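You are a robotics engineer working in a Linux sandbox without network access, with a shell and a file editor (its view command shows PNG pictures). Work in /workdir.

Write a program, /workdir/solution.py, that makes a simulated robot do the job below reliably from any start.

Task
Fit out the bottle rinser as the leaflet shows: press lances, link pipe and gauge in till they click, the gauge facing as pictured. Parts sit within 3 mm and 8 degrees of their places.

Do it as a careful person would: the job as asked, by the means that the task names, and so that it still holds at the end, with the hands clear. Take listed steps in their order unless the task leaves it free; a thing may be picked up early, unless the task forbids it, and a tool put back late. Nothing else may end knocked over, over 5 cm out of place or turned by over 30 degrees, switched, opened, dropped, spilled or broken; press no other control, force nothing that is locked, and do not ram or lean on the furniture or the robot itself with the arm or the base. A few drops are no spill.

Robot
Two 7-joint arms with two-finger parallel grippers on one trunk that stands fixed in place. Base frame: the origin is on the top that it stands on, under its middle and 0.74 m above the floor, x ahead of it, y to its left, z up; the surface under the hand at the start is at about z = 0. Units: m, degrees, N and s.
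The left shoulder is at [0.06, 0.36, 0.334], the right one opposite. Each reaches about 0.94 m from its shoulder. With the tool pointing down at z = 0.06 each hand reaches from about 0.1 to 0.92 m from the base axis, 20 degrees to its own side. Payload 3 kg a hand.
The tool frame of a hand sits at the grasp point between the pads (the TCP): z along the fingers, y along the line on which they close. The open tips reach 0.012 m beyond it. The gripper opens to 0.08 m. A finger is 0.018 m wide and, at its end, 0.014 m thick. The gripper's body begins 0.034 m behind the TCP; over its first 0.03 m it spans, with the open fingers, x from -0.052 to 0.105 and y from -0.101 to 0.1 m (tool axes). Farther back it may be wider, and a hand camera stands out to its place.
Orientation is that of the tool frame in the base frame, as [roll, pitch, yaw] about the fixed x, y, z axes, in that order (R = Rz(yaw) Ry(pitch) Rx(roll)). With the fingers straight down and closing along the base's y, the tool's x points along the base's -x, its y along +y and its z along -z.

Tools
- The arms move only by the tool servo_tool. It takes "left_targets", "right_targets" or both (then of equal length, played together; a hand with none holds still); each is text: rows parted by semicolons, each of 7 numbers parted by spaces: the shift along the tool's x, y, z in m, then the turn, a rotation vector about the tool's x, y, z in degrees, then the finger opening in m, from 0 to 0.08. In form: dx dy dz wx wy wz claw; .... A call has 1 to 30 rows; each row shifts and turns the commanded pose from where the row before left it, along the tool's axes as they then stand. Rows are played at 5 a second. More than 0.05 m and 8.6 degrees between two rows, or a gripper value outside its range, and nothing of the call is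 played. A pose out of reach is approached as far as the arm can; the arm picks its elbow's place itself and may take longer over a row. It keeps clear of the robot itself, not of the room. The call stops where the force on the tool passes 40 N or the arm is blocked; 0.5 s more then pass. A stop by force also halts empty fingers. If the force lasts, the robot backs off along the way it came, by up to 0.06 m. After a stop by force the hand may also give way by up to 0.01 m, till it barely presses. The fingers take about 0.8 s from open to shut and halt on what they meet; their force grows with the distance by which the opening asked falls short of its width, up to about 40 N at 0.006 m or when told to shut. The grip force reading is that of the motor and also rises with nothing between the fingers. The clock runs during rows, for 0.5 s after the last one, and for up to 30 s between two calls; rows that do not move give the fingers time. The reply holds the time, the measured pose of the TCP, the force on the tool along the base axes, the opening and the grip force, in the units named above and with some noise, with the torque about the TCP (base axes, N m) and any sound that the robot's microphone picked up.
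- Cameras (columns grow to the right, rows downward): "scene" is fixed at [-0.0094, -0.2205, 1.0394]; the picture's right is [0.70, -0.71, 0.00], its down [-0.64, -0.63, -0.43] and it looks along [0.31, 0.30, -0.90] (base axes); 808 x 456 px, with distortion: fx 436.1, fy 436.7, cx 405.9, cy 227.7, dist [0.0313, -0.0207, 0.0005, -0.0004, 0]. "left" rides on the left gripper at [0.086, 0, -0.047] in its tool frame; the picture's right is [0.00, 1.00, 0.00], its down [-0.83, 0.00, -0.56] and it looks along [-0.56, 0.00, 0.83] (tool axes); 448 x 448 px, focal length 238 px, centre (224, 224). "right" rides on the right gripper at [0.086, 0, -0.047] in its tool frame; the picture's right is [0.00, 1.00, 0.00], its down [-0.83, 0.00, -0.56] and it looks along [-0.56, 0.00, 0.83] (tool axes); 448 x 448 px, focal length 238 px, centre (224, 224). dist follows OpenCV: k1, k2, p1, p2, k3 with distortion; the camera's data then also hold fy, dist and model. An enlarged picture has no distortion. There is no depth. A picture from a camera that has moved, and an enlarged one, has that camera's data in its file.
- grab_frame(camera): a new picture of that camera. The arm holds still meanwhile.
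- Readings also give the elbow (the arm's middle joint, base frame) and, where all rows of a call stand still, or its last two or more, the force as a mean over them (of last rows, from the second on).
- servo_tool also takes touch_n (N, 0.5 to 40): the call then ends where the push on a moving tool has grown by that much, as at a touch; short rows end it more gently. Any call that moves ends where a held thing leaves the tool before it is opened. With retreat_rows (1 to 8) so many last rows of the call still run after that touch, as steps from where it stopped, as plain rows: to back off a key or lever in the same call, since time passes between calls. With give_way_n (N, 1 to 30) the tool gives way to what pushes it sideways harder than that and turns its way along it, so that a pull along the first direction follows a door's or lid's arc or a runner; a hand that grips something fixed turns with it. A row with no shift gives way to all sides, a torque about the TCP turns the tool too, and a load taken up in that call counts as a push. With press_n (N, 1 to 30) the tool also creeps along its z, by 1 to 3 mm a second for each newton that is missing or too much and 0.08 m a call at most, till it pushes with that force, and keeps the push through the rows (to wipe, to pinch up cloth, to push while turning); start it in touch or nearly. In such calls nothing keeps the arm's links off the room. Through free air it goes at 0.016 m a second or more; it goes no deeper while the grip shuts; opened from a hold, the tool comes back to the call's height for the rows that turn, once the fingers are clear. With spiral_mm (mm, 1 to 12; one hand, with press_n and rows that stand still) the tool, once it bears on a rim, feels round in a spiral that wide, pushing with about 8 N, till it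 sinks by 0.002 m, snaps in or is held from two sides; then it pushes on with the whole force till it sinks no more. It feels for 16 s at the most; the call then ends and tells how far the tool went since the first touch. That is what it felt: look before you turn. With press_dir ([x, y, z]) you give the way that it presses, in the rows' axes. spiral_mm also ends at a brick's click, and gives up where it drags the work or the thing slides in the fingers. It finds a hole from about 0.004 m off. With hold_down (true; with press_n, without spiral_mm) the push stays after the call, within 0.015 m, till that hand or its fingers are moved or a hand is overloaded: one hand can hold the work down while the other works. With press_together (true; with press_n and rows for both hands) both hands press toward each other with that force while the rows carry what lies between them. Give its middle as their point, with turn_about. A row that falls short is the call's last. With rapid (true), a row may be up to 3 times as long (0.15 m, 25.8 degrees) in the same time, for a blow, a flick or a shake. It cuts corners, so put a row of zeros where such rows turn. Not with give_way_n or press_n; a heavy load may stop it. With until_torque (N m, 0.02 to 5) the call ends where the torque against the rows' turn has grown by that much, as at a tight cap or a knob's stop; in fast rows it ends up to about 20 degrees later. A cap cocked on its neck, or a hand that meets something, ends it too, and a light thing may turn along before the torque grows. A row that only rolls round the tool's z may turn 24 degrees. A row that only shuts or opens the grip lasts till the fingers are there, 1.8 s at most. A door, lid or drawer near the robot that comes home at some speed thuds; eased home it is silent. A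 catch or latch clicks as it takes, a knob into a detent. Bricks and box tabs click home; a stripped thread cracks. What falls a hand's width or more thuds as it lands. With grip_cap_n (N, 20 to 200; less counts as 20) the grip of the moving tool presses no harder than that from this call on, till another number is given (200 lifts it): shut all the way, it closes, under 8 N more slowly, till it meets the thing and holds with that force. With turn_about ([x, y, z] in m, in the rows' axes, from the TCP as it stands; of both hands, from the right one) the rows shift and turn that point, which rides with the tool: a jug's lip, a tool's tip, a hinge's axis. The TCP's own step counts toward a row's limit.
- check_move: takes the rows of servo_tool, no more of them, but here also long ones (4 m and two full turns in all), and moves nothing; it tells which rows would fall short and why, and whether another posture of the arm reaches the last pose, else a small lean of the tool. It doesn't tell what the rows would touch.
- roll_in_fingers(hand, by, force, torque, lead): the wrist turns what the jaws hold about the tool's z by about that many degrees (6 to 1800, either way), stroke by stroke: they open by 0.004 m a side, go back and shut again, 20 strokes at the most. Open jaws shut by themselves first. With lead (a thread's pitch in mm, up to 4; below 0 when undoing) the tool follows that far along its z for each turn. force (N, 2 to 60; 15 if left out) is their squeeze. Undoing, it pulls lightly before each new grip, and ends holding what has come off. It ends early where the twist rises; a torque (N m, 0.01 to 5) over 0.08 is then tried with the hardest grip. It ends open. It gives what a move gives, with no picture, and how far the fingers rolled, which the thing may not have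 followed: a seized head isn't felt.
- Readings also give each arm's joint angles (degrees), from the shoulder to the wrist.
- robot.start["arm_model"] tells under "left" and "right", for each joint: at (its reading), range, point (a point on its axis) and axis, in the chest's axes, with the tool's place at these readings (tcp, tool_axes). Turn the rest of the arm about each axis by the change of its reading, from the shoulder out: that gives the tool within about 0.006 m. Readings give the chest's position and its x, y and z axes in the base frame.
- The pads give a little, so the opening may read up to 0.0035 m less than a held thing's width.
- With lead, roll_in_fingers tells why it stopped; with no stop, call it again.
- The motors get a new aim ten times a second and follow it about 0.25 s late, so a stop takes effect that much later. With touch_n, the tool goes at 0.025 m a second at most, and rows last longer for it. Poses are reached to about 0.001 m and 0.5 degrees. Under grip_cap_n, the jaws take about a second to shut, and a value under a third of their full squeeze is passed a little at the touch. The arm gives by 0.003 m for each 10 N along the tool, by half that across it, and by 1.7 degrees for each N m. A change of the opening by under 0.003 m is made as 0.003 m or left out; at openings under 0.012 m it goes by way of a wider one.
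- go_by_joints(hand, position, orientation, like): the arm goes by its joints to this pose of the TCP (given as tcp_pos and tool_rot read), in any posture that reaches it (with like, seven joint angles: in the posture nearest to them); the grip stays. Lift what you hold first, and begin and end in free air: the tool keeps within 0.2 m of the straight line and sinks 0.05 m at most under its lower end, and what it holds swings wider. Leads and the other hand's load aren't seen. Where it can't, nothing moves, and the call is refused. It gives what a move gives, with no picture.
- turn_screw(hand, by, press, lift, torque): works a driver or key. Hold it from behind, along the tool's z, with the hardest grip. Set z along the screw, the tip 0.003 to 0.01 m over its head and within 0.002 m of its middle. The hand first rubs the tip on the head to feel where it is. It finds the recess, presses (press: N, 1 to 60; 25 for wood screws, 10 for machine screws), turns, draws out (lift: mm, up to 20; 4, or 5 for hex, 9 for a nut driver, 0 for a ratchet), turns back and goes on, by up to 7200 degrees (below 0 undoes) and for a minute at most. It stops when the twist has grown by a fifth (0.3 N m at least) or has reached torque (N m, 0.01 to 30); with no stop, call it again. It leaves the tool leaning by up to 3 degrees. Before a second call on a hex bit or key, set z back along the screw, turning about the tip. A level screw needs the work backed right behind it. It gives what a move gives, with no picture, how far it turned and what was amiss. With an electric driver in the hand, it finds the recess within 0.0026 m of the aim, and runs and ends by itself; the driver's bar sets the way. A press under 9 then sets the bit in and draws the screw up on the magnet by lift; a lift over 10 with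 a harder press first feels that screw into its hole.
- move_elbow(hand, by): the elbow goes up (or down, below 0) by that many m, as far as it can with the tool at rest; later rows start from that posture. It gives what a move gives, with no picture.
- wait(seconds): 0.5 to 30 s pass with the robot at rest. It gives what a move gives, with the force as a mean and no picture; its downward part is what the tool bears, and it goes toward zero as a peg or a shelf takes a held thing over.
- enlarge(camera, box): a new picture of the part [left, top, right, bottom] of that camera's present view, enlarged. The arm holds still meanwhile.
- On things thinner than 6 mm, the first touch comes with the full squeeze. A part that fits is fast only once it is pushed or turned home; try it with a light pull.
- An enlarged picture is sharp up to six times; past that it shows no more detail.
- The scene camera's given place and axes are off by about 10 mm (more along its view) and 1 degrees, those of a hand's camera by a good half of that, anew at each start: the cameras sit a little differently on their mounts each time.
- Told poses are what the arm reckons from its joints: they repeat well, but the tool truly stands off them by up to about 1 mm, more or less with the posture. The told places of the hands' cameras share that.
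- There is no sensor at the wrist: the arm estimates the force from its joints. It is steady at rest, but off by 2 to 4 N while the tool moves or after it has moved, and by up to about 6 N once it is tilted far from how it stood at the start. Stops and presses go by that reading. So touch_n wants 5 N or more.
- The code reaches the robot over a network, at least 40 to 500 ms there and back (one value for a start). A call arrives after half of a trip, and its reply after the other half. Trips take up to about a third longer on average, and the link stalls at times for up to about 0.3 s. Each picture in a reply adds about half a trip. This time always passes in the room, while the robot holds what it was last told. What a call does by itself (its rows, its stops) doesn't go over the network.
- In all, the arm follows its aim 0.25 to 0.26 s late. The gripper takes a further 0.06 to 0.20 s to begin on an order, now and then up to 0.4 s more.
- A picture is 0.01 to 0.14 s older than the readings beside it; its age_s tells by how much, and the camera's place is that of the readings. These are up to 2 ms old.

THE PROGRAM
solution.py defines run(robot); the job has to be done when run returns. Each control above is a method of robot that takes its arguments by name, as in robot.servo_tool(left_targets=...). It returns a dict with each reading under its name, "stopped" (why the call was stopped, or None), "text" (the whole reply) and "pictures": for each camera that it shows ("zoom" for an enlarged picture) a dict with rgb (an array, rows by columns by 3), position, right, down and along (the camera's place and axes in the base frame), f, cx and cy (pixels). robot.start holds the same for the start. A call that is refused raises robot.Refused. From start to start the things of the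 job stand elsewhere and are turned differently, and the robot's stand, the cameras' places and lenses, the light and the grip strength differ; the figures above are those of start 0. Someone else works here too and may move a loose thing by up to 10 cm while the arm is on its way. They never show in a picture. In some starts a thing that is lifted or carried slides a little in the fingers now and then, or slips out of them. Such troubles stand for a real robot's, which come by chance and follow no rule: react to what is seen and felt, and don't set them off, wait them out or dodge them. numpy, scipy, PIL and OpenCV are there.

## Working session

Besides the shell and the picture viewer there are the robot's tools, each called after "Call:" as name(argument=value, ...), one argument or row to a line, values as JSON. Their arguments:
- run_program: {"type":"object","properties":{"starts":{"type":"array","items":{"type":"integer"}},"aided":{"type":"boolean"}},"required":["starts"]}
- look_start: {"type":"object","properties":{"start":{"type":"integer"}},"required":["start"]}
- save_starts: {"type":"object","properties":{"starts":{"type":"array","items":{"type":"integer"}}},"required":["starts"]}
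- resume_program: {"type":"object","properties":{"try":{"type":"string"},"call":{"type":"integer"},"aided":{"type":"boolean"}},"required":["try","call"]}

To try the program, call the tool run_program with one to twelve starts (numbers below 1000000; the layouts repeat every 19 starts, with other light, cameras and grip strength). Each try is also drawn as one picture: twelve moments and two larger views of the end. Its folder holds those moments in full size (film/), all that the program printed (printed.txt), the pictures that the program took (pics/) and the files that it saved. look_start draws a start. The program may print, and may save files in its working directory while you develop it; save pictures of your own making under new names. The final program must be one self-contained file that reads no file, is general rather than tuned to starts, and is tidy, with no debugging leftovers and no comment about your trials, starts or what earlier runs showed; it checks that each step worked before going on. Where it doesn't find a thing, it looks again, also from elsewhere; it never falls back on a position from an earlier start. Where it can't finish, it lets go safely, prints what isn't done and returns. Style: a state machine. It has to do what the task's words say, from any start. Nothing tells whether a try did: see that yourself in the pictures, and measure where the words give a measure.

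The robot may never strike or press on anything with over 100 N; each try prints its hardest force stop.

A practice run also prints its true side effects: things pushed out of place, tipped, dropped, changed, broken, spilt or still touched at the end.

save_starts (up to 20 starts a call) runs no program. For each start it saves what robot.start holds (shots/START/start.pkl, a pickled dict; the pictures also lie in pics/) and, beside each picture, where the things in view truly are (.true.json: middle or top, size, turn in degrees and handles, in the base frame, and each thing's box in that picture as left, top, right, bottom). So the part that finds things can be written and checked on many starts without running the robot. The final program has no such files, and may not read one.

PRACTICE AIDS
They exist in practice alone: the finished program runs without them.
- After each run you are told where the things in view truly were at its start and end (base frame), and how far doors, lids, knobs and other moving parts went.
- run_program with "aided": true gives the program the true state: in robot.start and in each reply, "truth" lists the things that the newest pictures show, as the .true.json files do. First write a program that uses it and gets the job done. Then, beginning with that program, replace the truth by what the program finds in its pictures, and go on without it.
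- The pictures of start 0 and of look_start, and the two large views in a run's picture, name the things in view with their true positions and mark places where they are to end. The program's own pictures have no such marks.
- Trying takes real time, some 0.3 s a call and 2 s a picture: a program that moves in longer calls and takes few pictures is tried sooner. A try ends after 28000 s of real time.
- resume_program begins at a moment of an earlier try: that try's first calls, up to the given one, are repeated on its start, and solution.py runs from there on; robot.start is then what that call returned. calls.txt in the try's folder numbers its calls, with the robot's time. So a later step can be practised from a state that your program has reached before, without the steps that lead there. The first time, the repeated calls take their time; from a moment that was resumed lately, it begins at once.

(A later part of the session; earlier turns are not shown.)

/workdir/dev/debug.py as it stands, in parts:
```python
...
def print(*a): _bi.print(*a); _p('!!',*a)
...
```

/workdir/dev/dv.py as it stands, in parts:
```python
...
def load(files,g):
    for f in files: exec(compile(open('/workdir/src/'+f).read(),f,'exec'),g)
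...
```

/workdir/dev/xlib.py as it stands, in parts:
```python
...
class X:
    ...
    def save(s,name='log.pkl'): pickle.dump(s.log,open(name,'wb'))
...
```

View /workdir/pics/b.png

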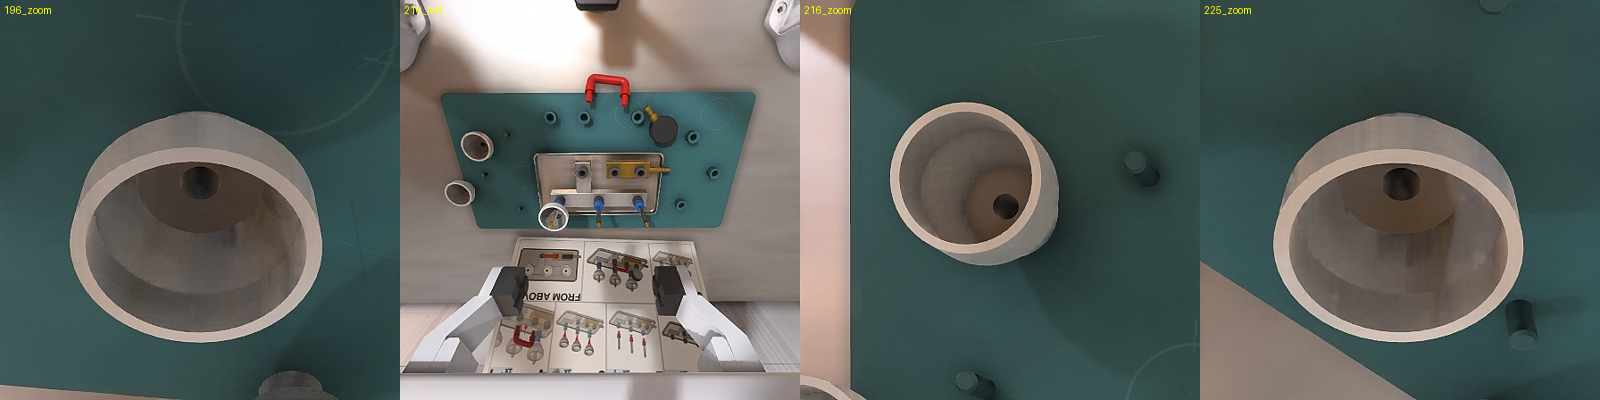

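Call:
run_program(
  starts=[210,211,212,213,214,215,216,217,218,219],
  aided=false,
)

```text
start 210: the program ran to its end; ended at 554 s after 319 calls; force stops 0; side effects: none; picture: runs/030_start210/film.png
truly, at the start (base frame, m): neck cup middle [0.386, -0.22, 0.03], turned -90.0 degrees; neck cup middle [0.308, -0.28, 0.03], turned -90.0 degrees; neck cup middle [0.223, -0.313, 0.03], turned 61.0 degrees; spray lance middle [0.376, 0.125, 0.059], turned -90.0 degrees; spray lance middle [0.306, 0.18, 0.059], turned -90.0 degrees; spray lance middle [0.236, 0.125, 0.059], turned -90.0 degrees; link pipe middle [0.19, -0.129, 0.019], turned -158.0 degrees; rinser gauge middle [0.199, -0.23, 0.021], turned -27.0 degrees; rinser leaflet middle [0.567, -0.036, 0.133], turned -88.0 degrees; rinser pan middle [0.331, -0.044, 0.032], turned -90.0 degrees; teal work board middle [0.301, -0.05, 0.013], turned -90.0 degrees
truly, at the end (base frame, m): neck cup middle [0.358, -0.129, 0.09], turned -74.0 degrees; neck cup middle [0.357, -0.05, 0.09], turned -64.0 degrees; neck cup middle [0.357, 0.028, 0.09], turned 116.0 degrees; spray lance middle [0.357, -0.128, 0.085], turned -133.0 degrees; spray lance middle [0.357, 0.028, 0.085], turned -106.0 degrees; spray lance middle [0.357, -0.05, 0.085], turned -121.0 degrees; link pipe middle [0.295, -0.051, 0.064], turned -90.0 degrees; rinser gauge middle [0.295, 0.028, 0.074], turned -90.0 degrees
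The rinser is fitted out.

start 211: the program ran to its end; ended at 644 s after 407 calls; force stops 0; side effects: none; picture: runs/030_start211/film.png
truly, at the start (base frame, m): neck cup middle [0.436, -0.27, 0.03], turned -90.0 degrees; neck cup middle [0.335, -0.365, 0.03], turned -4.0 degrees; neck cup middle [0.24, -0.255, 0.03], turned 101.0 degrees; spray lance middle [0.426, 0.075, 0.059], turned -90.0 degrees; spray lance middle [0.356, 0.13, 0.059], turned -90.0 degrees; spray lance middle [0.286, 0.075, 0.059], turned -90.0 degrees; link pipe middle [0.275, -0.129, 0.019], turned 78.0 degrees; rinser gauge middle [0.468, 0.159, 0.021], turned 75.0 degrees; rinser leaflet middle [0.618, -0.118, 0.133], turned -92.0 degrees; rinser pan middle [0.381, -0.095, 0.032], turned -90.0 degrees; teal work board middle [0.351, -0.1, 0.013], turned -90.0 degrees
truly, at the end (base frame, m): neck cup middle [0.408, -0.178, 0.09], turned -47.0 degrees; neck cup middle [0.408, -0.023, 0.09], turned 46.0 degrees; neck cup middle [0.407, -0.1, 0.09], turned 134.0 degrees; spray lance middle [0.407, -0.178, 0.085], turned -118.0 degrees; spray lance middle [0.407, -0.1, 0.085], turned -121.0 degrees; spray lance middle [0.407, -0.022, 0.085], turned -107.0 degrees; link pipe middle [0.345, -0.101, 0.064], turned -90.0 degrees; rinser gauge middle [0.345, -0.022, 0.074], turned -90.0 degrees
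pick_up: the left arm stopped in row 4 (left hand): the held thing left the tool; the commanded pose is now the measured one
pick_up: the right arm stopped in row 4 (right hand): the held thing left the tool; the commanded pose is now the measured one
The rinser is fitted out.

start 212: the program ran to its end; ended at 572 s after 332 calls; force stops 0; side effects: none; picture: runs/030_start212/film.png
truly, at the start (base frame, m): neck cup middle [0.386, -0.205, 0.03], turned -58.0 degrees; neck cup middle [0.474, -0.24, 0.03], turned -166.0 degrees; neck cup middle [0.265, 0.046, 0.03], turned -12.0 degrees; spray lance middle [0.426, 0.175, 0.059], turned -90.0 degrees; spray lance middle [0.356, 0.23, 0.059], turned -90.0 degrees; spray lance middle [0.286, 0.175, 0.059], turned -90.0 degrees; link pipe middle [0.291, -0.281, 0.018], turned 0.0 degrees; rinser gauge middle [0.248, 0.145, 0.021], turned -78.0 degrees; rinser leaflet middle [0.625, 0.023, 0.133], turned -91.0 degrees; rinser pan middle [0.381, 0.006, 0.032], turned -90.0 degrees; teal work board middle [0.351, 0.0, 0.013], turned -90.0 degrees
truly, at the end (base frame, m): neck cup middle [0.408, 0.078, 0.09], turned -29.0 degrees; neck cup middle [0.407, -0.078, 0.09], turned -136.0 degrees; neck cup middle [0.408, 0.0, 0.09], turned -37.0 degrees; spray lance middle [0.408, -0.078, 0.085], turned -119.0 degrees; spray lance middle [0.407, 0.078, 0.085], turned -110.0 degrees; spray lance middle [0.407, 0.0, 0.085], turned -119.0 degrees; link pipe middle [0.345, 0.0, 0.064], turned -90.0 degrees; rinser gauge middle [0.345, 0.078, 0.074], turned -90.0 degrees
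pick_up: the gauge isn't where it was
The rinser is fitted out.

start 213: the program ran to its end; ended at 536 s after 291 calls; force stops 1, the hardest at 43 N; side effects: none; picture: runs/030_start213/film.png
truly, at the start (base frame, m): neck cup middle [0.436, -0.22, 0.03], turned -90.0 degrees; neck cup middle [0.412, -0.353, 0.02], turned -47.0 degrees; neck cup middle [0.239, -0.319, 0.03], turned 9.0 degrees; spray lance middle [0.426, 0.125, 0.059], turned -90.0 degrees; spray lance middle [0.356, 0.18, 0.059], turned -90.0 degrees; spray lance middle [0.286, 0.125, 0.059], turned -90.0 degrees; link pipe middle [0.251, -0.105, 0.038], turned -90.0 degrees; rinser gauge middle [0.212, -0.08, 0.021], turned 174.0 degrees; rinser leaflet middle [0.62, -0.134, 0.133], turned -91.0 degrees; rinser pan middle [0.381, -0.044, 0.032], turned -90.0 degrees; teal work board middle [0.351, -0.05, 0.013], turned -90.0 degrees
truly, at the end (base frame, m): neck cup middle [0.407, -0.127, 0.09], turned -72.0 degrees; neck cup middle [0.407, -0.05, 0.09], turned 3.0 degrees; neck cup middle [0.407, 0.028, 0.09], turned 60.0 degrees; spray lance middle [0.407, -0.128, 0.085], turned -118.0 degrees; spray lance middle [0.407, 0.028, 0.085], turned -99.0 degrees; spray lance middle [0.407, -0.05, 0.085], turned -120.0 degrees; link pipe middle [0.345, -0.05, 0.064], turned -90.0 degrees; rinser gauge middle [0.345, 0.028, 0.074], turned -90.0 degrees
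The rinser is fitted out.

start 214: the program ran to its end; ended at 667 s after 349 calls; force stops 0; side effects: none; picture: runs/030_start214/film.png
truly, at the start (base frame, m): neck cup middle [0.458, -0.173, 0.03], turned -105.0 degrees; neck cup middle [0.353, -0.302, 0.02], turned -168.0 degrees; neck cup middle [0.249, -0.27, 0.03], turned 150.0 degrees; spray lance middle [0.426, 0.175, 0.059], turned -90.0 degrees; spray lance middle [0.356, 0.23, 0.059], turned -90.0 degrees; spray lance middle [0.286, 0.175, 0.059], turned -90.0 degrees; link pipe middle [0.322, -0.195, 0.019], turned -168.0 degrees; rinser gauge middle [0.237, 0.114, 0.021], turned 68.0 degrees; rinser leaflet middle [0.612, 0.08, 0.133], turned -92.0 degrees; rinser pan middle [0.381, 0.005, 0.032], turned -90.0 degrees; teal work board middle [0.351, 0.0, 0.013], turned -90.0 degrees
truly, at the end (base frame, m): neck cup middle [0.408, -0.078, 0.09], turned -96.0 degrees; neck cup middle [0.407, 0.079, 0.09], turned -126.0 degrees; neck cup middle [0.407, 0.0, 0.09], turned -177.0 degrees; spray lance middle [0.407, -0.078, 0.085], turned -119.0 degrees; spray lance middle [0.407, 0.078, 0.085], turned -121.0 degrees; spray lance middle [0.407, 0.0, 0.085], turned -150.0 degrees; link pipe middle [0.345, 0.0, 0.064], turned -90.0 degrees; rinser gauge middle [0.345, 0.078, 0.074], turned -90.0 degrees
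pick_up: the right arm stopped in row 4 (right hand): the held thing left the tool; the commanded pose is now the measured one
The rinser is fitted out.

start 215: the program ran to its end; ended at 552 s after 316 calls; force stops 0; side effects: none; picture: runs/030_start215/film.png
truly, at the start (base frame, m): neck cup middle [0.486, -0.16, 0.03], turned 1.0 degrees; neck cup middle [0.345, -0.278, 0.03], turned -42.0 degrees; neck cup middle [0.241, -0.183, 0.03], turned 26.0 degrees; spray lance middle [0.426, 0.175, 0.059], turned -90.0 degrees; spray lance middle [0.356, 0.23, 0.059], turned -90.0 degrees; spray lance middle [0.286, 0.175, 0.059], turned -90.0 degrees; link pipe middle [0.246, 0.171, 0.019], turned 98.0 degrees; rinser gauge middle [0.276, 0.017, 0.021], turned 120.0 degrees; rinser leaflet middle [0.621, 0.0, 0.133], turned -90.0 degrees; rinser pan middle [0.381, 0.005, 0.032], turned -90.0 degrees; teal work board middle [0.351, 0.0, 0.013], turned -90.0 degrees
truly, at the end (base frame, m): neck cup middle [0.408, -0.078, 0.09], turned 15.0 degrees; neck cup middle [0.407, 0.078, 0.09], turned -13.0 degrees; neck cup middle [0.407, 0.0, 0.09], turned 59.0 degrees; spray lance middle [0.407, -0.078, 0.085], turned -116.0 degrees; spray lance middle [0.407, 0.078, 0.085], turned -108.0 degrees; spray lance middle [0.407, 0.0, 0.085], turned -120.0 degrees; link pipe middle [0.345, 0.0, 0.064], turned -90.0 degrees; rinser gauge middle [0.345, 0.078, 0.074], turned -90.0 degrees
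The rinser is fitted out.

start 216: the program ran to its end; ended at 626 s after 403 calls; force stops 1, the hardest at 40 N; side effects: none; picture: runs/030_start216/film.png
truly, at the start (base frame, m): neck cup middle [0.371, -0.095, 0.03], turned -159.0 degrees; neck cup middle [0.281, -0.21, 0.02], turned 173.0 degrees; neck cup middle [0.178, -0.057, 0.03], turned 83.0 degrees; spray lance middle [0.376, 0.275, 0.059], turned -90.0 degrees; spray lance middle [0.306, 0.33, 0.059], turned -90.0 degrees; spray lance middle [0.236, 0.275, 0.059], turned -90.0 degrees; link pipe middle [0.247, 0.351, 0.019], turned 40.0 degrees; rinser gauge middle [0.188, 0.286, 0.021], turned -17.0 degrees; rinser leaflet middle [0.567, 0.101, 0.133], turned -94.0 degrees; rinser pan middle [0.331, 0.105, 0.032], turned -90.0 degrees; teal work board middle [0.301, 0.1, 0.013], turned -90.0 degrees
truly, at the end (base frame, m): neck cup middle [0.357, 0.101, 0.09], turned -125.0 degrees; neck cup middle [0.358, 0.179, 0.09], turned -128.0 degrees; neck cup middle [0.357, 0.022, 0.09], turned 112.0 degrees; spray lance middle [0.356, 0.022, 0.085], turned -106.0 degrees; spray lance middle [0.357, 0.1, 0.085], turned -100.0 degrees; spray lance middle [0.357, 0.178, 0.085], turned -107.0 degrees; link pipe middle [0.295, 0.1, 0.064], turned -90.0 degrees; rinser gauge middle [0.295, 0.178, 0.074], turned -90.0 degrees
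pick_up: the neck cup isn't where it was
pick_up: the right arm stopped in row 4 (right hand): the held thing left the tool; the commanded pose is now the measured one
The rinser is fitted out.

start 217: the program ran to its end; ended at 590 s after 340 calls; force stops 0; side effects: none; picture: runs/030_start217/film.png
truly, at the start (base frame, m): neck cup middle [0.436, -0.12, 0.03], turned -90.0 degrees; neck cup middle [0.414, -0.211, 0.03], turned -16.0 degrees; neck cup middle [0.246, -0.205, 0.03], turned -62.0 degrees; spray lance middle [0.426, 0.225, 0.059], turned -90.0 degrees; spray lance middle [0.356, 0.28, 0.059], turned -90.0 degrees; spray lance middle [0.286, 0.225, 0.059], turned -90.0 degrees; link pipe middle [0.238, 0.1, 0.019], turned -59.0 degrees; rinser gauge middle [0.25, -0.099, 0.021], turned -37.0 degrees; rinser leaflet middle [0.622, 0.083, 0.133], turned -91.0 degrees; rinser pan middle [0.381, 0.055, 0.032], turned -90.0 degrees; teal work board middle [0.351, 0.05, 0.013], turned -90.0 degrees
truly, at the end (base frame, m): neck cup middle [0.408, 0.05, 0.09], turned -102.0 degrees; neck cup middle [0.408, -0.028, 0.09], turned 8.0 degrees; neck cup middle [0.408, 0.128, 0.09], turned -12.0 degrees; spray lance middle [0.407, -0.028, 0.085], turned -132.0 degrees; spray lance middle [0.407, 0.128, 0.085], turned -94.0 degrees; spray lance middle [0.407, 0.05, 0.085], turned -93.0 degrees; link pipe middle [0.345, 0.049, 0.064], turned -90.0 degrees; rinser gauge middle [0.345, 0.128, 0.074], turned -90.0 degrees
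pick_up: the right arm stopped in row 4 (right hand): the held thing left the tool; the commanded pose is now the measured one
The rinser is fitted out.

start 218: the program ran to its end; ended at 534 s after 343 calls; force stops 0; side effects: none; picture: runs/030_start218/film.png
truly, at the start (base frame, m): neck cup middle [0.469, -0.135, 0.03], turned 18.0 degrees; neck cup middle [0.368, -0.205, 0.03], turned 165.0 degrees; neck cup middle [0.28, -0.12, 0.03], turned -90.0 degrees; spray lance middle [0.426, 0.225, 0.059], turned -90.0 degrees; spray lance middle [0.356, 0.28, 0.059], turned -90.0 degrees; spray lance middle [0.286, 0.225, 0.059], turned -90.0 degrees; link pipe middle [0.248, -0.214, 0.017], turned 107.0 degrees; rinser gauge middle [0.241, 0.201, 0.021], turned -131.0 degrees; rinser leaflet middle [0.631, 0.059, 0.133], turned -91.0 degrees; rinser pan middle [0.381, 0.055, 0.032], turned -90.0 degrees; teal work board middle [0.351, 0.05, 0.013], turned -90.0 degrees
truly, at the end (base frame, m): neck cup middle [0.408, -0.028, 0.09], turned 39.0 degrees; neck cup middle [0.408, 0.128, 0.09], turned -162.0 degrees; neck cup middle [0.408, 0.05, 0.09], turned -44.0 degrees; spray lance middle [0.408, -0.028, 0.085], turned -119.0 degrees; spray lance middle [0.408, 0.128, 0.085], turned -108.0 degrees; spray lance middle [0.408, 0.05, 0.085], turned -122.0 degrees; link pipe middle [0.346, 0.05, 0.064], turned -90.0 degrees; rinser gauge middle [0.346, 0.128, 0.074], turned -90.0 degrees
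pick_up: the left arm stopped in row 4 (left hand): the held thing left the tool; the commanded pose is now the measured one
The rinser is fitted out.

start 219: the program ran to its end; ended at 527 s after 307 calls; force stops 0; side effects: none; picture: runs/030_start219/film.png
truly, at the start (base frame, m): neck cup middle [0.436, -0.17, 0.03], turned -90.0 degrees; neck cup middle [0.34, -0.313, 0.02], turned -175.0 degrees; neck cup middle [0.233, -0.213, 0.03], turned -6.0 degrees; spray lance middle [0.426, 0.175, 0.059], turned -90.0 degrees; spray lance middle [0.356, 0.23, 0.059], turned -90.0 degrees; spray lance middle [0.286, 0.175, 0.059], turned -90.0 degrees; link pipe middle [0.266, -0.087, 0.019], turned 35.0 degrees; rinser gauge middle [0.275, 0.056, 0.021], turned -10.0 degrees; rinser leaflet middle [0.618, 0.009, 0.133], turned -94.0 degrees; rinser pan middle [0.381, 0.006, 0.032], turned -90.0 degrees
truly, at the end (base frame, m): neck cup middle [0.407, -0.078, 0.09], turned -74.0 degrees; neck cup middle [0.408, 0.079, 0.09], turned -134.0 degrees; neck cup middle [0.407, 0.0, 0.09], turned 22.0 degrees; spray lance middle [0.407, -0.078, 0.085], turned -130.0 degrees; spray lance middle [0.407, 0.078, 0.085], turned -101.0 degrees; spray lance middle [0.407, 0.0, 0.085], turned -121.0 degrees; link pipe middle [0.345, 0.0, 0.064], turned -90.0 degrees; rinser gauge middle [0.345, 0.078, 0.074], turned -90.0 degrees
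The rinser is fitted out.
```

```bash
cd /workdir; for s in 213 216; do echo == $s; python - <<E
L=[l.split() for l in open('runs/030_start$s/calls.txt')]
out=[];t=0
for n,c,_,k,*r in L:
    d=float(c)-t;t=float(c)
    if int(n)>80: out.append((n+':' if k=='enlarge' else '')+{'servo_tool':'%.1f'%d,'enlarge':'E','check_move':'c','go_by_joints':'j','grab_frame':'G'}[k]+(' '.join(r) and '['+' '.join(r)+']'))
print(' '.join(out))
E
done; ls runs/030_start213; cat runs/030_start213/pics/$(ls runs/030_start213/pics | grep json | tail -1)
```

```text
== 213
1.5 1.6 83:E c c 2.5 87:E 88:E 1.9 1.4 2.7 2.8 2.0 1.7 95:E c 4.2 1.8 c c 4.4 102:E 1.8 1.5 3.8 1.6 1.7 108:E c c 2.3 112:E 113:E 1.9 2.5 2.9 2.0 1.7 119:E 3.7 c c 3.3 124:E 1.8 1.4 3.9 1.7 1.6 130:E c c 2.0 134:E 135:E 3.0 2.8 2.9 2.5 1.7 141:E 6.4 c c 3.4 146:E 1.9 1.5 3.8 1.4 1.5 2.5 1.6 154:E c c 2.8 158:E 159:E 1.9 4.8 1.5 1.6 164:E 6.2 c 1.8 c c 2.5 171:E 1.9 1.4 3.8 1.5 2.0 1.7 178:E c c 3.7 182:E 183:E 2.0 1.4 4.8 1.5 1.6 189:E c 3.8 1.7 c c 5.1 196:E 4.3 2.3 1.6 200:E c c 3.5 204:E 205:E c c 1.4 209:E 210:E 5.3 1.9 1.6 214:E 5.5 c c 6.5 219:E 2.0 3.9 1.5 1.6 224:E c c 2.0 228:E 229:E 2.4 231:E 4.3 2.9 2.8 2.6 1.5 1.7 238:E 3.5 c c 2.0 243:E 1.8 1.5 3.9 1.6 1.7 249:E 3.9 c c 6.7 c c 5.7 257:E 258:E 2.0 3.8 1.5 1.5 1.7 c 3.7 j j 268:E c c 3.6 272:E 273:E c c 1.5 277:E 278:E 2.0 2.6 3.1 1.8 1.8 284:E c 3.7 287:E c 3.4 j j
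== 216
1.2 1.4 1.4 84:E c c 2.2 88:E 89:E 1.5 1.2 2.3 2.6 2.5 1.7 1.2 1.3 98:E 3.7 c c 2.4 103:E 1.4 1.2 3.5 1.2 1.4 1.4 110:E c c 2.2 114:E 115:E 1.5 1.2 2.2 2.6 1.6 1.4 122:E 3.7 c c 3.8 127:E 1.5 1.2 3.6 1.1 1.4 1.4 134:E c c 1.8 138:E 139:E 1.5 1.2 2.3 2.6 1.6 1.4 146:E 5.7 c c 2.4 151:E 1.2 1.0 1.4 c 3.8 j c 3.4 G c 1.9 G c 165:E c 1.9 168:E c 3.4 1.2 c c 4.0 175:E 1.4 1.2 3.6 1.2 1.1 1.8 1.4 183:E c c 3.0 187:E 188:E 1.5 4.5 1.2 1.4 193:E 6.1 c c 2.4 198:E 1.4 3.6 1.2 1.2 2.0 1.4 205:E c c 3.0 209:E 210:E 5.0 1.2 1.3 214:E 5.3 c c 3.6 219:E 1.4 1.2 3.6 1.2 1.8 1.9 226:E c c 3.8 230:E 231:E 1.6 4.6 1.2 1.4 236:E c 3.2 j 1.2 c j j j j 2.5 247:E 1.5 1.2 3.6 1.2 1.3 253:E 4.3 c c 5.7 c c 5.2 261:E 262:E 1.8 3.6 1.2 1.1 1.4 c 3.3 j 271:E c 1.6 j j j j j j 1.7 281:E 282:E 1.6 1.2 2.4 2.5 1.6 1.4 289:E 4.4 j j j j 1.2 1.4 c c 4.9 300:E 1.5 3.6 1.2 1.6 1.3 1.0 1.0 1.0 1.5 c 5.0 c 3.4 G c 2.0 G c 319:E 320:E c 1.9 323:E 324:E 12.0 c c 2.5 329:E 1.5 3.5 1.2 1.2 1.7 1.4 336:E c c 3.3 1.8 1.2 1.3 c 3.9 j j j j j j 1.0 c c 4.1 355:E 1.5 3.5 1.3 1.3 1.4 361:E 2.0 c c 3.0 c c 5.4 369:E 370:E 1.4 1.2 3.6 1.2 1.1 1.2 1.4 j j j 1.2 382:E c c 3.8 386:E 387:E 1.6 1.2 2.2 2.5 2.6 2.0 1.4 395:E c 3.4 398:E c 3.8 j j j
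calls.txt
film
film.png
pics
printed.txt
solution.py
{"position": [0.2259, -0.0434, 0.2909], "right": [0.006, 1.0, 0.0011], "down": [0.8192, -0.0055, 0.5735], "along": [0.5735, -0.0026, -0.8193], "f": 464.8, "cx": 225.0, "cy": 223.0, "age_s": 0.039}
```

```bash
cd /workdir; cp solution.py /tmp/final_v1.py; cat > solution.py <<'E'
def run(robot):
    s = robot.start
    print(s.get("stopped"), "| heard:", s.get("heard"))
    for h in ("left", "right"):
        print(h, s[h + "_tcp_pos"], s[h + "_wrist_force"], s[h + "_gripper_width"])
E
```

```text
(no output)
```

Call:
resume_program(
  try="030_start213",
  call=235,
)

```text
start 213: the program ran to its end; ended at 442 s after 0 calls; force stops 1, the hardest at 43 N; side effects: rinser link is still touched; picture: runs/031_start213/film.png
truly, at the start (base frame, m): neck cup middle [0.436, -0.22, 0.03], turned -90.0 degrees; neck cup middle [0.412, -0.353, 0.02], turned -47.0 degrees; neck cup middle [0.239, -0.319, 0.03], turned 9.0 degrees; spray lance middle [0.426, 0.125, 0.059], turned -90.0 degrees; spray lance middle [0.356, 0.18, 0.059], turned -90.0 degrees; spray lance middle [0.286, 0.125, 0.059], turned -90.0 degrees; link pipe middle [0.251, -0.105, 0.038], turned -90.0 degrees; rinser gauge middle [0.212, -0.08, 0.021], turned 174.0 degrees; rinser leaflet middle [0.62, -0.134, 0.133], turned -91.0 degrees; rinser pan middle [0.381, -0.044, 0.032], turned -90.0 degrees; teal work board middle [0.351, -0.05, 0.013], turned -90.0 degrees
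truly, at the end (base frame, m): neck cup middle [0.407, -0.127, 0.09], turned -72.0 degrees; neck cup middle [0.407, -0.05, 0.09], turned 3.0 degrees; neck cup middle [0.407, 0.028, 0.09], turned 60.0 degrees; spray lance middle [0.407, -0.128, 0.085], turned -118.0 degrees; spray lance middle [0.407, -0.05, 0.085], turned -120.0 degrees; link pipe middle [0.345, -0.05, 0.064], turned -90.0 degrees; rinser gauge middle [0.212, -0.08, 0.021], turned 174.0 degrees; rinser pan middle [0.381, -0.044, 0.032], turned -90.0 degrees; teal work board middle [0.351, -0.05, 0.013], turned -90.0 degrees; rinser leaflet middle [0.62, -0.134, 0.133], turned -91.0 degrees
stopped in row 9 (left hand): the force on the tool passed its limit at 43 N (the readings are from after the stop); the commanded pose is now the measured one | heard: snap
left [0.3434, -0.0505, 0.0847] [0.6, 6.2, 4.9] 0.0124
right [0.3305, -0.3488, 0.6206] [1.5, 1.9, -1.3] 0.0655
```

Call:
resume_program(
  try="030_start216",
  call=95,
)

```text
start 216: the program ran to its end; ended at 160 s after 0 calls; force stops 1, the hardest at 40 N; side effects: rinser lance is still touched; picture: runs/032_start216/film.png
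truly, at the start (base frame, m): neck cup middle [0.371, -0.095, 0.03], turned -159.0 degrees; neck cup middle [0.281, -0.21, 0.02], turned 173.0 degrees; neck cup middle [0.178, -0.057, 0.03], turned 83.0 degrees; spray lance middle [0.376, 0.275, 0.059], turned -90.0 degrees; spray lance middle [0.306, 0.33, 0.059], turned -90.0 degrees; spray lance middle [0.236, 0.275, 0.059], turned -90.0 degrees; link pipe middle [0.247, 0.351, 0.019], turned 40.0 degrees; rinser gauge middle [0.188, 0.286, 0.021], turned -17.0 degrees; rinser leaflet middle [0.567, 0.101, 0.133], turned -94.0 degrees; rinser pan middle [0.331, 0.105, 0.032], turned -90.0 degrees; teal work board middle [0.301, 0.1, 0.013], turned -90.0 degrees
truly, at the end (base frame, m): neck cup middle [0.371, -0.095, 0.03], turned -159.0 degrees; neck cup middle [0.281, -0.21, 0.02], turned 173.0 degrees; neck cup middle [0.178, -0.057, 0.03], turned 83.0 degrees; spray lance middle [0.357, 0.022, 0.085], turned -106.0 degrees; spray lance middle [0.306, 0.33, 0.059], turned -90.0 degrees; spray lance middle [0.236, 0.275, 0.059], turned -90.0 degrees; link pipe middle [0.247, 0.351, 0.019], turned 40.0 degrees; rinser gauge middle [0.188, 0.286, 0.021], turned -17.0 degrees; rinser pan middle [0.331, 0.105, 0.032], turned -90.0 degrees; teal work board middle [0.301, 0.1, 0.013], turned -90.0 degrees; rinser leaflet middle [0.567, 0.101, 0.133], turned -94.0 degrees
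stopped in row 6 (right hand): the force on the tool passed its limit at 40 N (the readings are from after the stop); the commanded pose is now the measured one | heard: snap
left [0.3296, 0.3495, 0.6201] [1.0, -1.6, 0.0] 0.0799
right [0.3569, 0.0215, 0.1069] [-0.4, -1.0, 3.4] 0.0079
```

```bash
cd /workdir; cp /tmp/final_v1.py solution.py; cat runs/0[12]*/trace.txt 2>/dev/null | grep -c "snap"; grep -h -B3 -A2 "'touch_n': 38" runs/02[2-7]*/trace.txt | cut -c1-250 | head -40
```

```text
321
```

```bash
cd /workdir; cmp solution.py runs/030_start219/solution.py && cmp solution.py runs/029_start200/solution.py && echo same; grep -nciE "open\(|pickle|truth|debug|trial run|start [0-9]" solution.py; python -m pyflakes solution.py 2>/dev/null; python - <<'E'
from PIL import Image
import glob
S=Image.new('RGB',(1500,500))
for k,s in enumerate((218,219)):
    f=sorted(glob.glob(f'runs/030_start{s}/pics/*.png'))[-1]; print(f)
    S.paste(Image.open(f).convert('RGB').rotate(180).resize((500,500)),(500*k,0))
f=sorted(glob.glob('runs/030_start219/pics/*_left.png'))[1]; print(f)
S.paste(Image.open(f).convert('RGB').rotate(180).crop((90,0,360,270)).resize((500,500),Image.LANCZOS),(1000,0))
S.save('pics/end_check.png')
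E
```

```text
same
0
runs/030_start218/pics/377_zoom.png
runs/030_start219/pics/341_zoom.png
runs/030_start219/pics/054_left.png
```

View /workdir/pics/end_check.png

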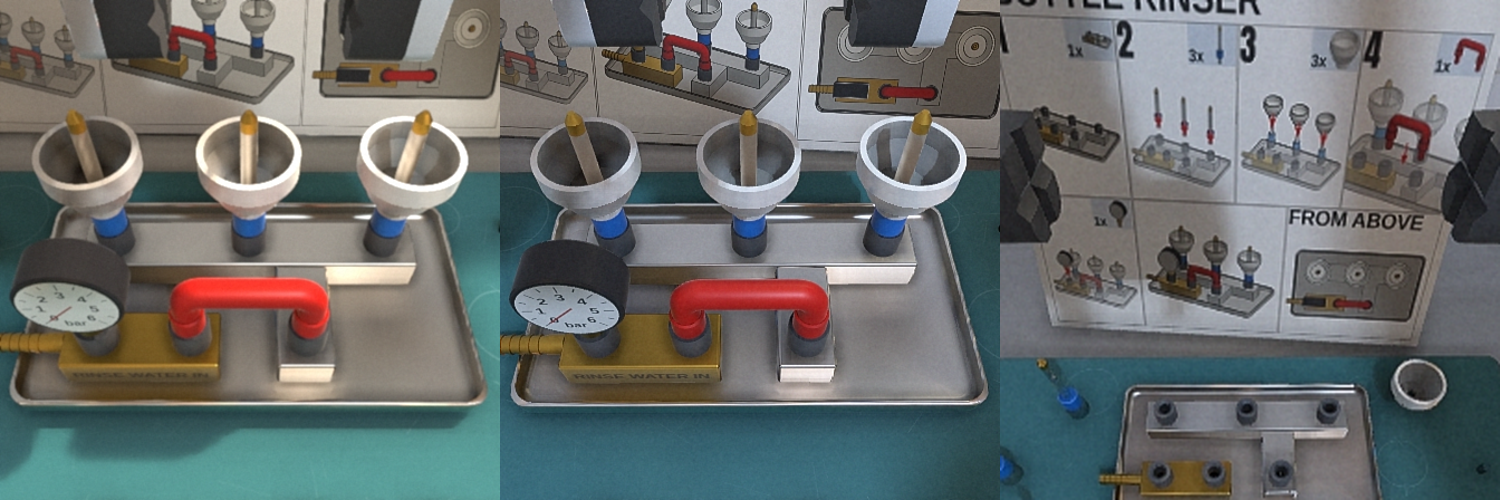

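```bash
cd /workdir; ls pics | head -40; ls runs | head -12; python - <<'E'
import glob,json,numpy as np
best=[]
for f in glob.glob('runs/00[0-3]*/pics/*_zoom.json'):
    j=json.load(open(f)); p,a,r,d=(np.array(j[k]) for k in('position','along','right','down'))
    w=a+r*(224-j['cx'])/j['f']+d*(224-j['cy'])/j['f']
    q=p+w*(0.06-p[2])/w[2] if w[2]<0 else p+w*9
    if 0.5<q[0]<0.75: best.append((round(j['f']/np.linalg.norm(q-p)),f,q.round(2)))
for b in sorted(best,key=lambda b:-b[0])[:14]: print(b)
E
```

```text
a.png
b.png
cup.png
end_check.png
gauge.png
lance.png
link.png
m0.png
m1.png
m2.png
m3.png
m4.png
002_start3
003_start6
004_start6
005_start6
006_start6
007_start0
007_start15
008_start1
008_start11
008_start14
008_start18
008_start2
(2653, 'runs/003_start6/pics/009_zoom.json', array([0.6 , 0.05, 0.06]))
(2647, 'runs/003_start6/pics/011_zoom.json', array([ 0.6 , -0.05,  0.06]))
(2500, 'runs/003_start6/pics/013_zoom.json', array([ 0.6 , -0.14,  0.06]))
(2496, 'runs/003_start6/pics/007_zoom.json', array([0.6 , 0.15, 0.06]))
(2325, 'runs/002_start3/pics/003_zoom.json', array([0.6 , 0.01, 0.06]))
(2243, 'runs/002_start3/pics/002_zoom.json', array([0.63, 0.23, 0.06]))
(1554, 'runs/002_start3/pics/001_zoom.json', array([0.62, 0.16, 0.06]))
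```

```bash
cd /workdir; python - <<'E'
from PIL import Image
fs=['003_start6/pics/007','003_start6/pics/009','003_start6/pics/011','002_start3/pics/003']
S=Image.new('RGB',(1800,450))
for k,f in enumerate(fs):
    S.paste(Image.open(f'runs/{f}_zoom.png').convert('RGB').rotate(180).resize((450,450),Image.LANCZOS),(450*k,0))
S.save('pics/leaflet_check.png')
E
```

```text
(no output)
```

View /workdir/pics/leaflet_check.png

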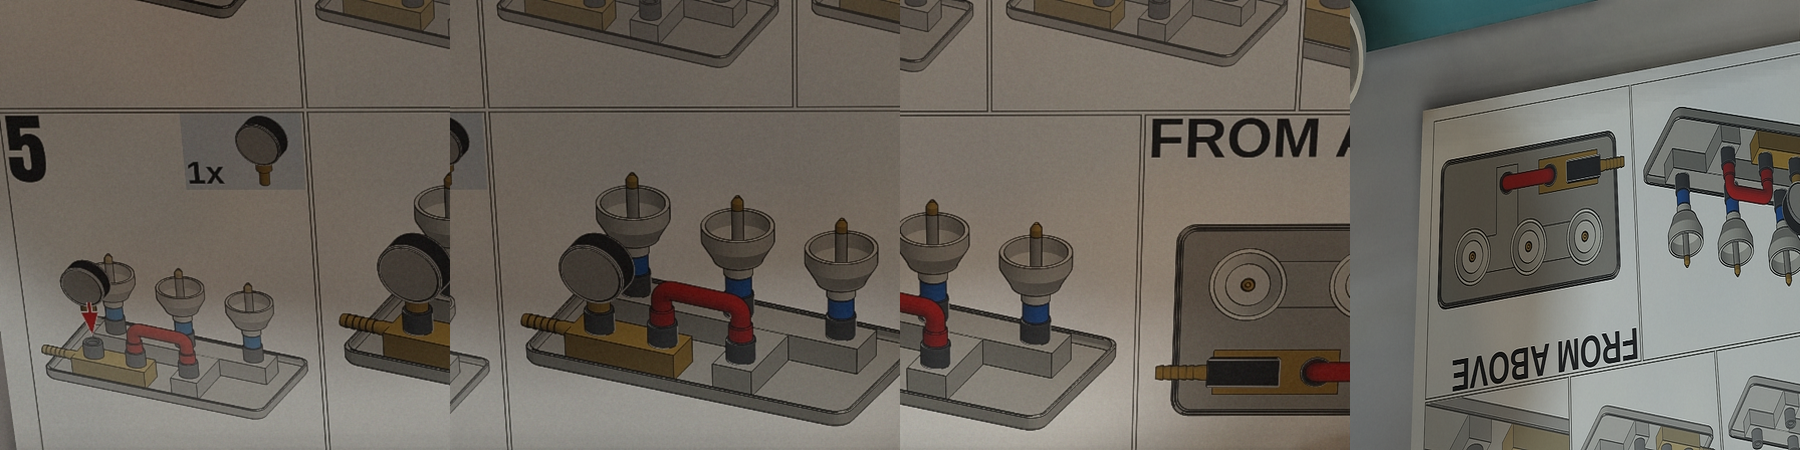

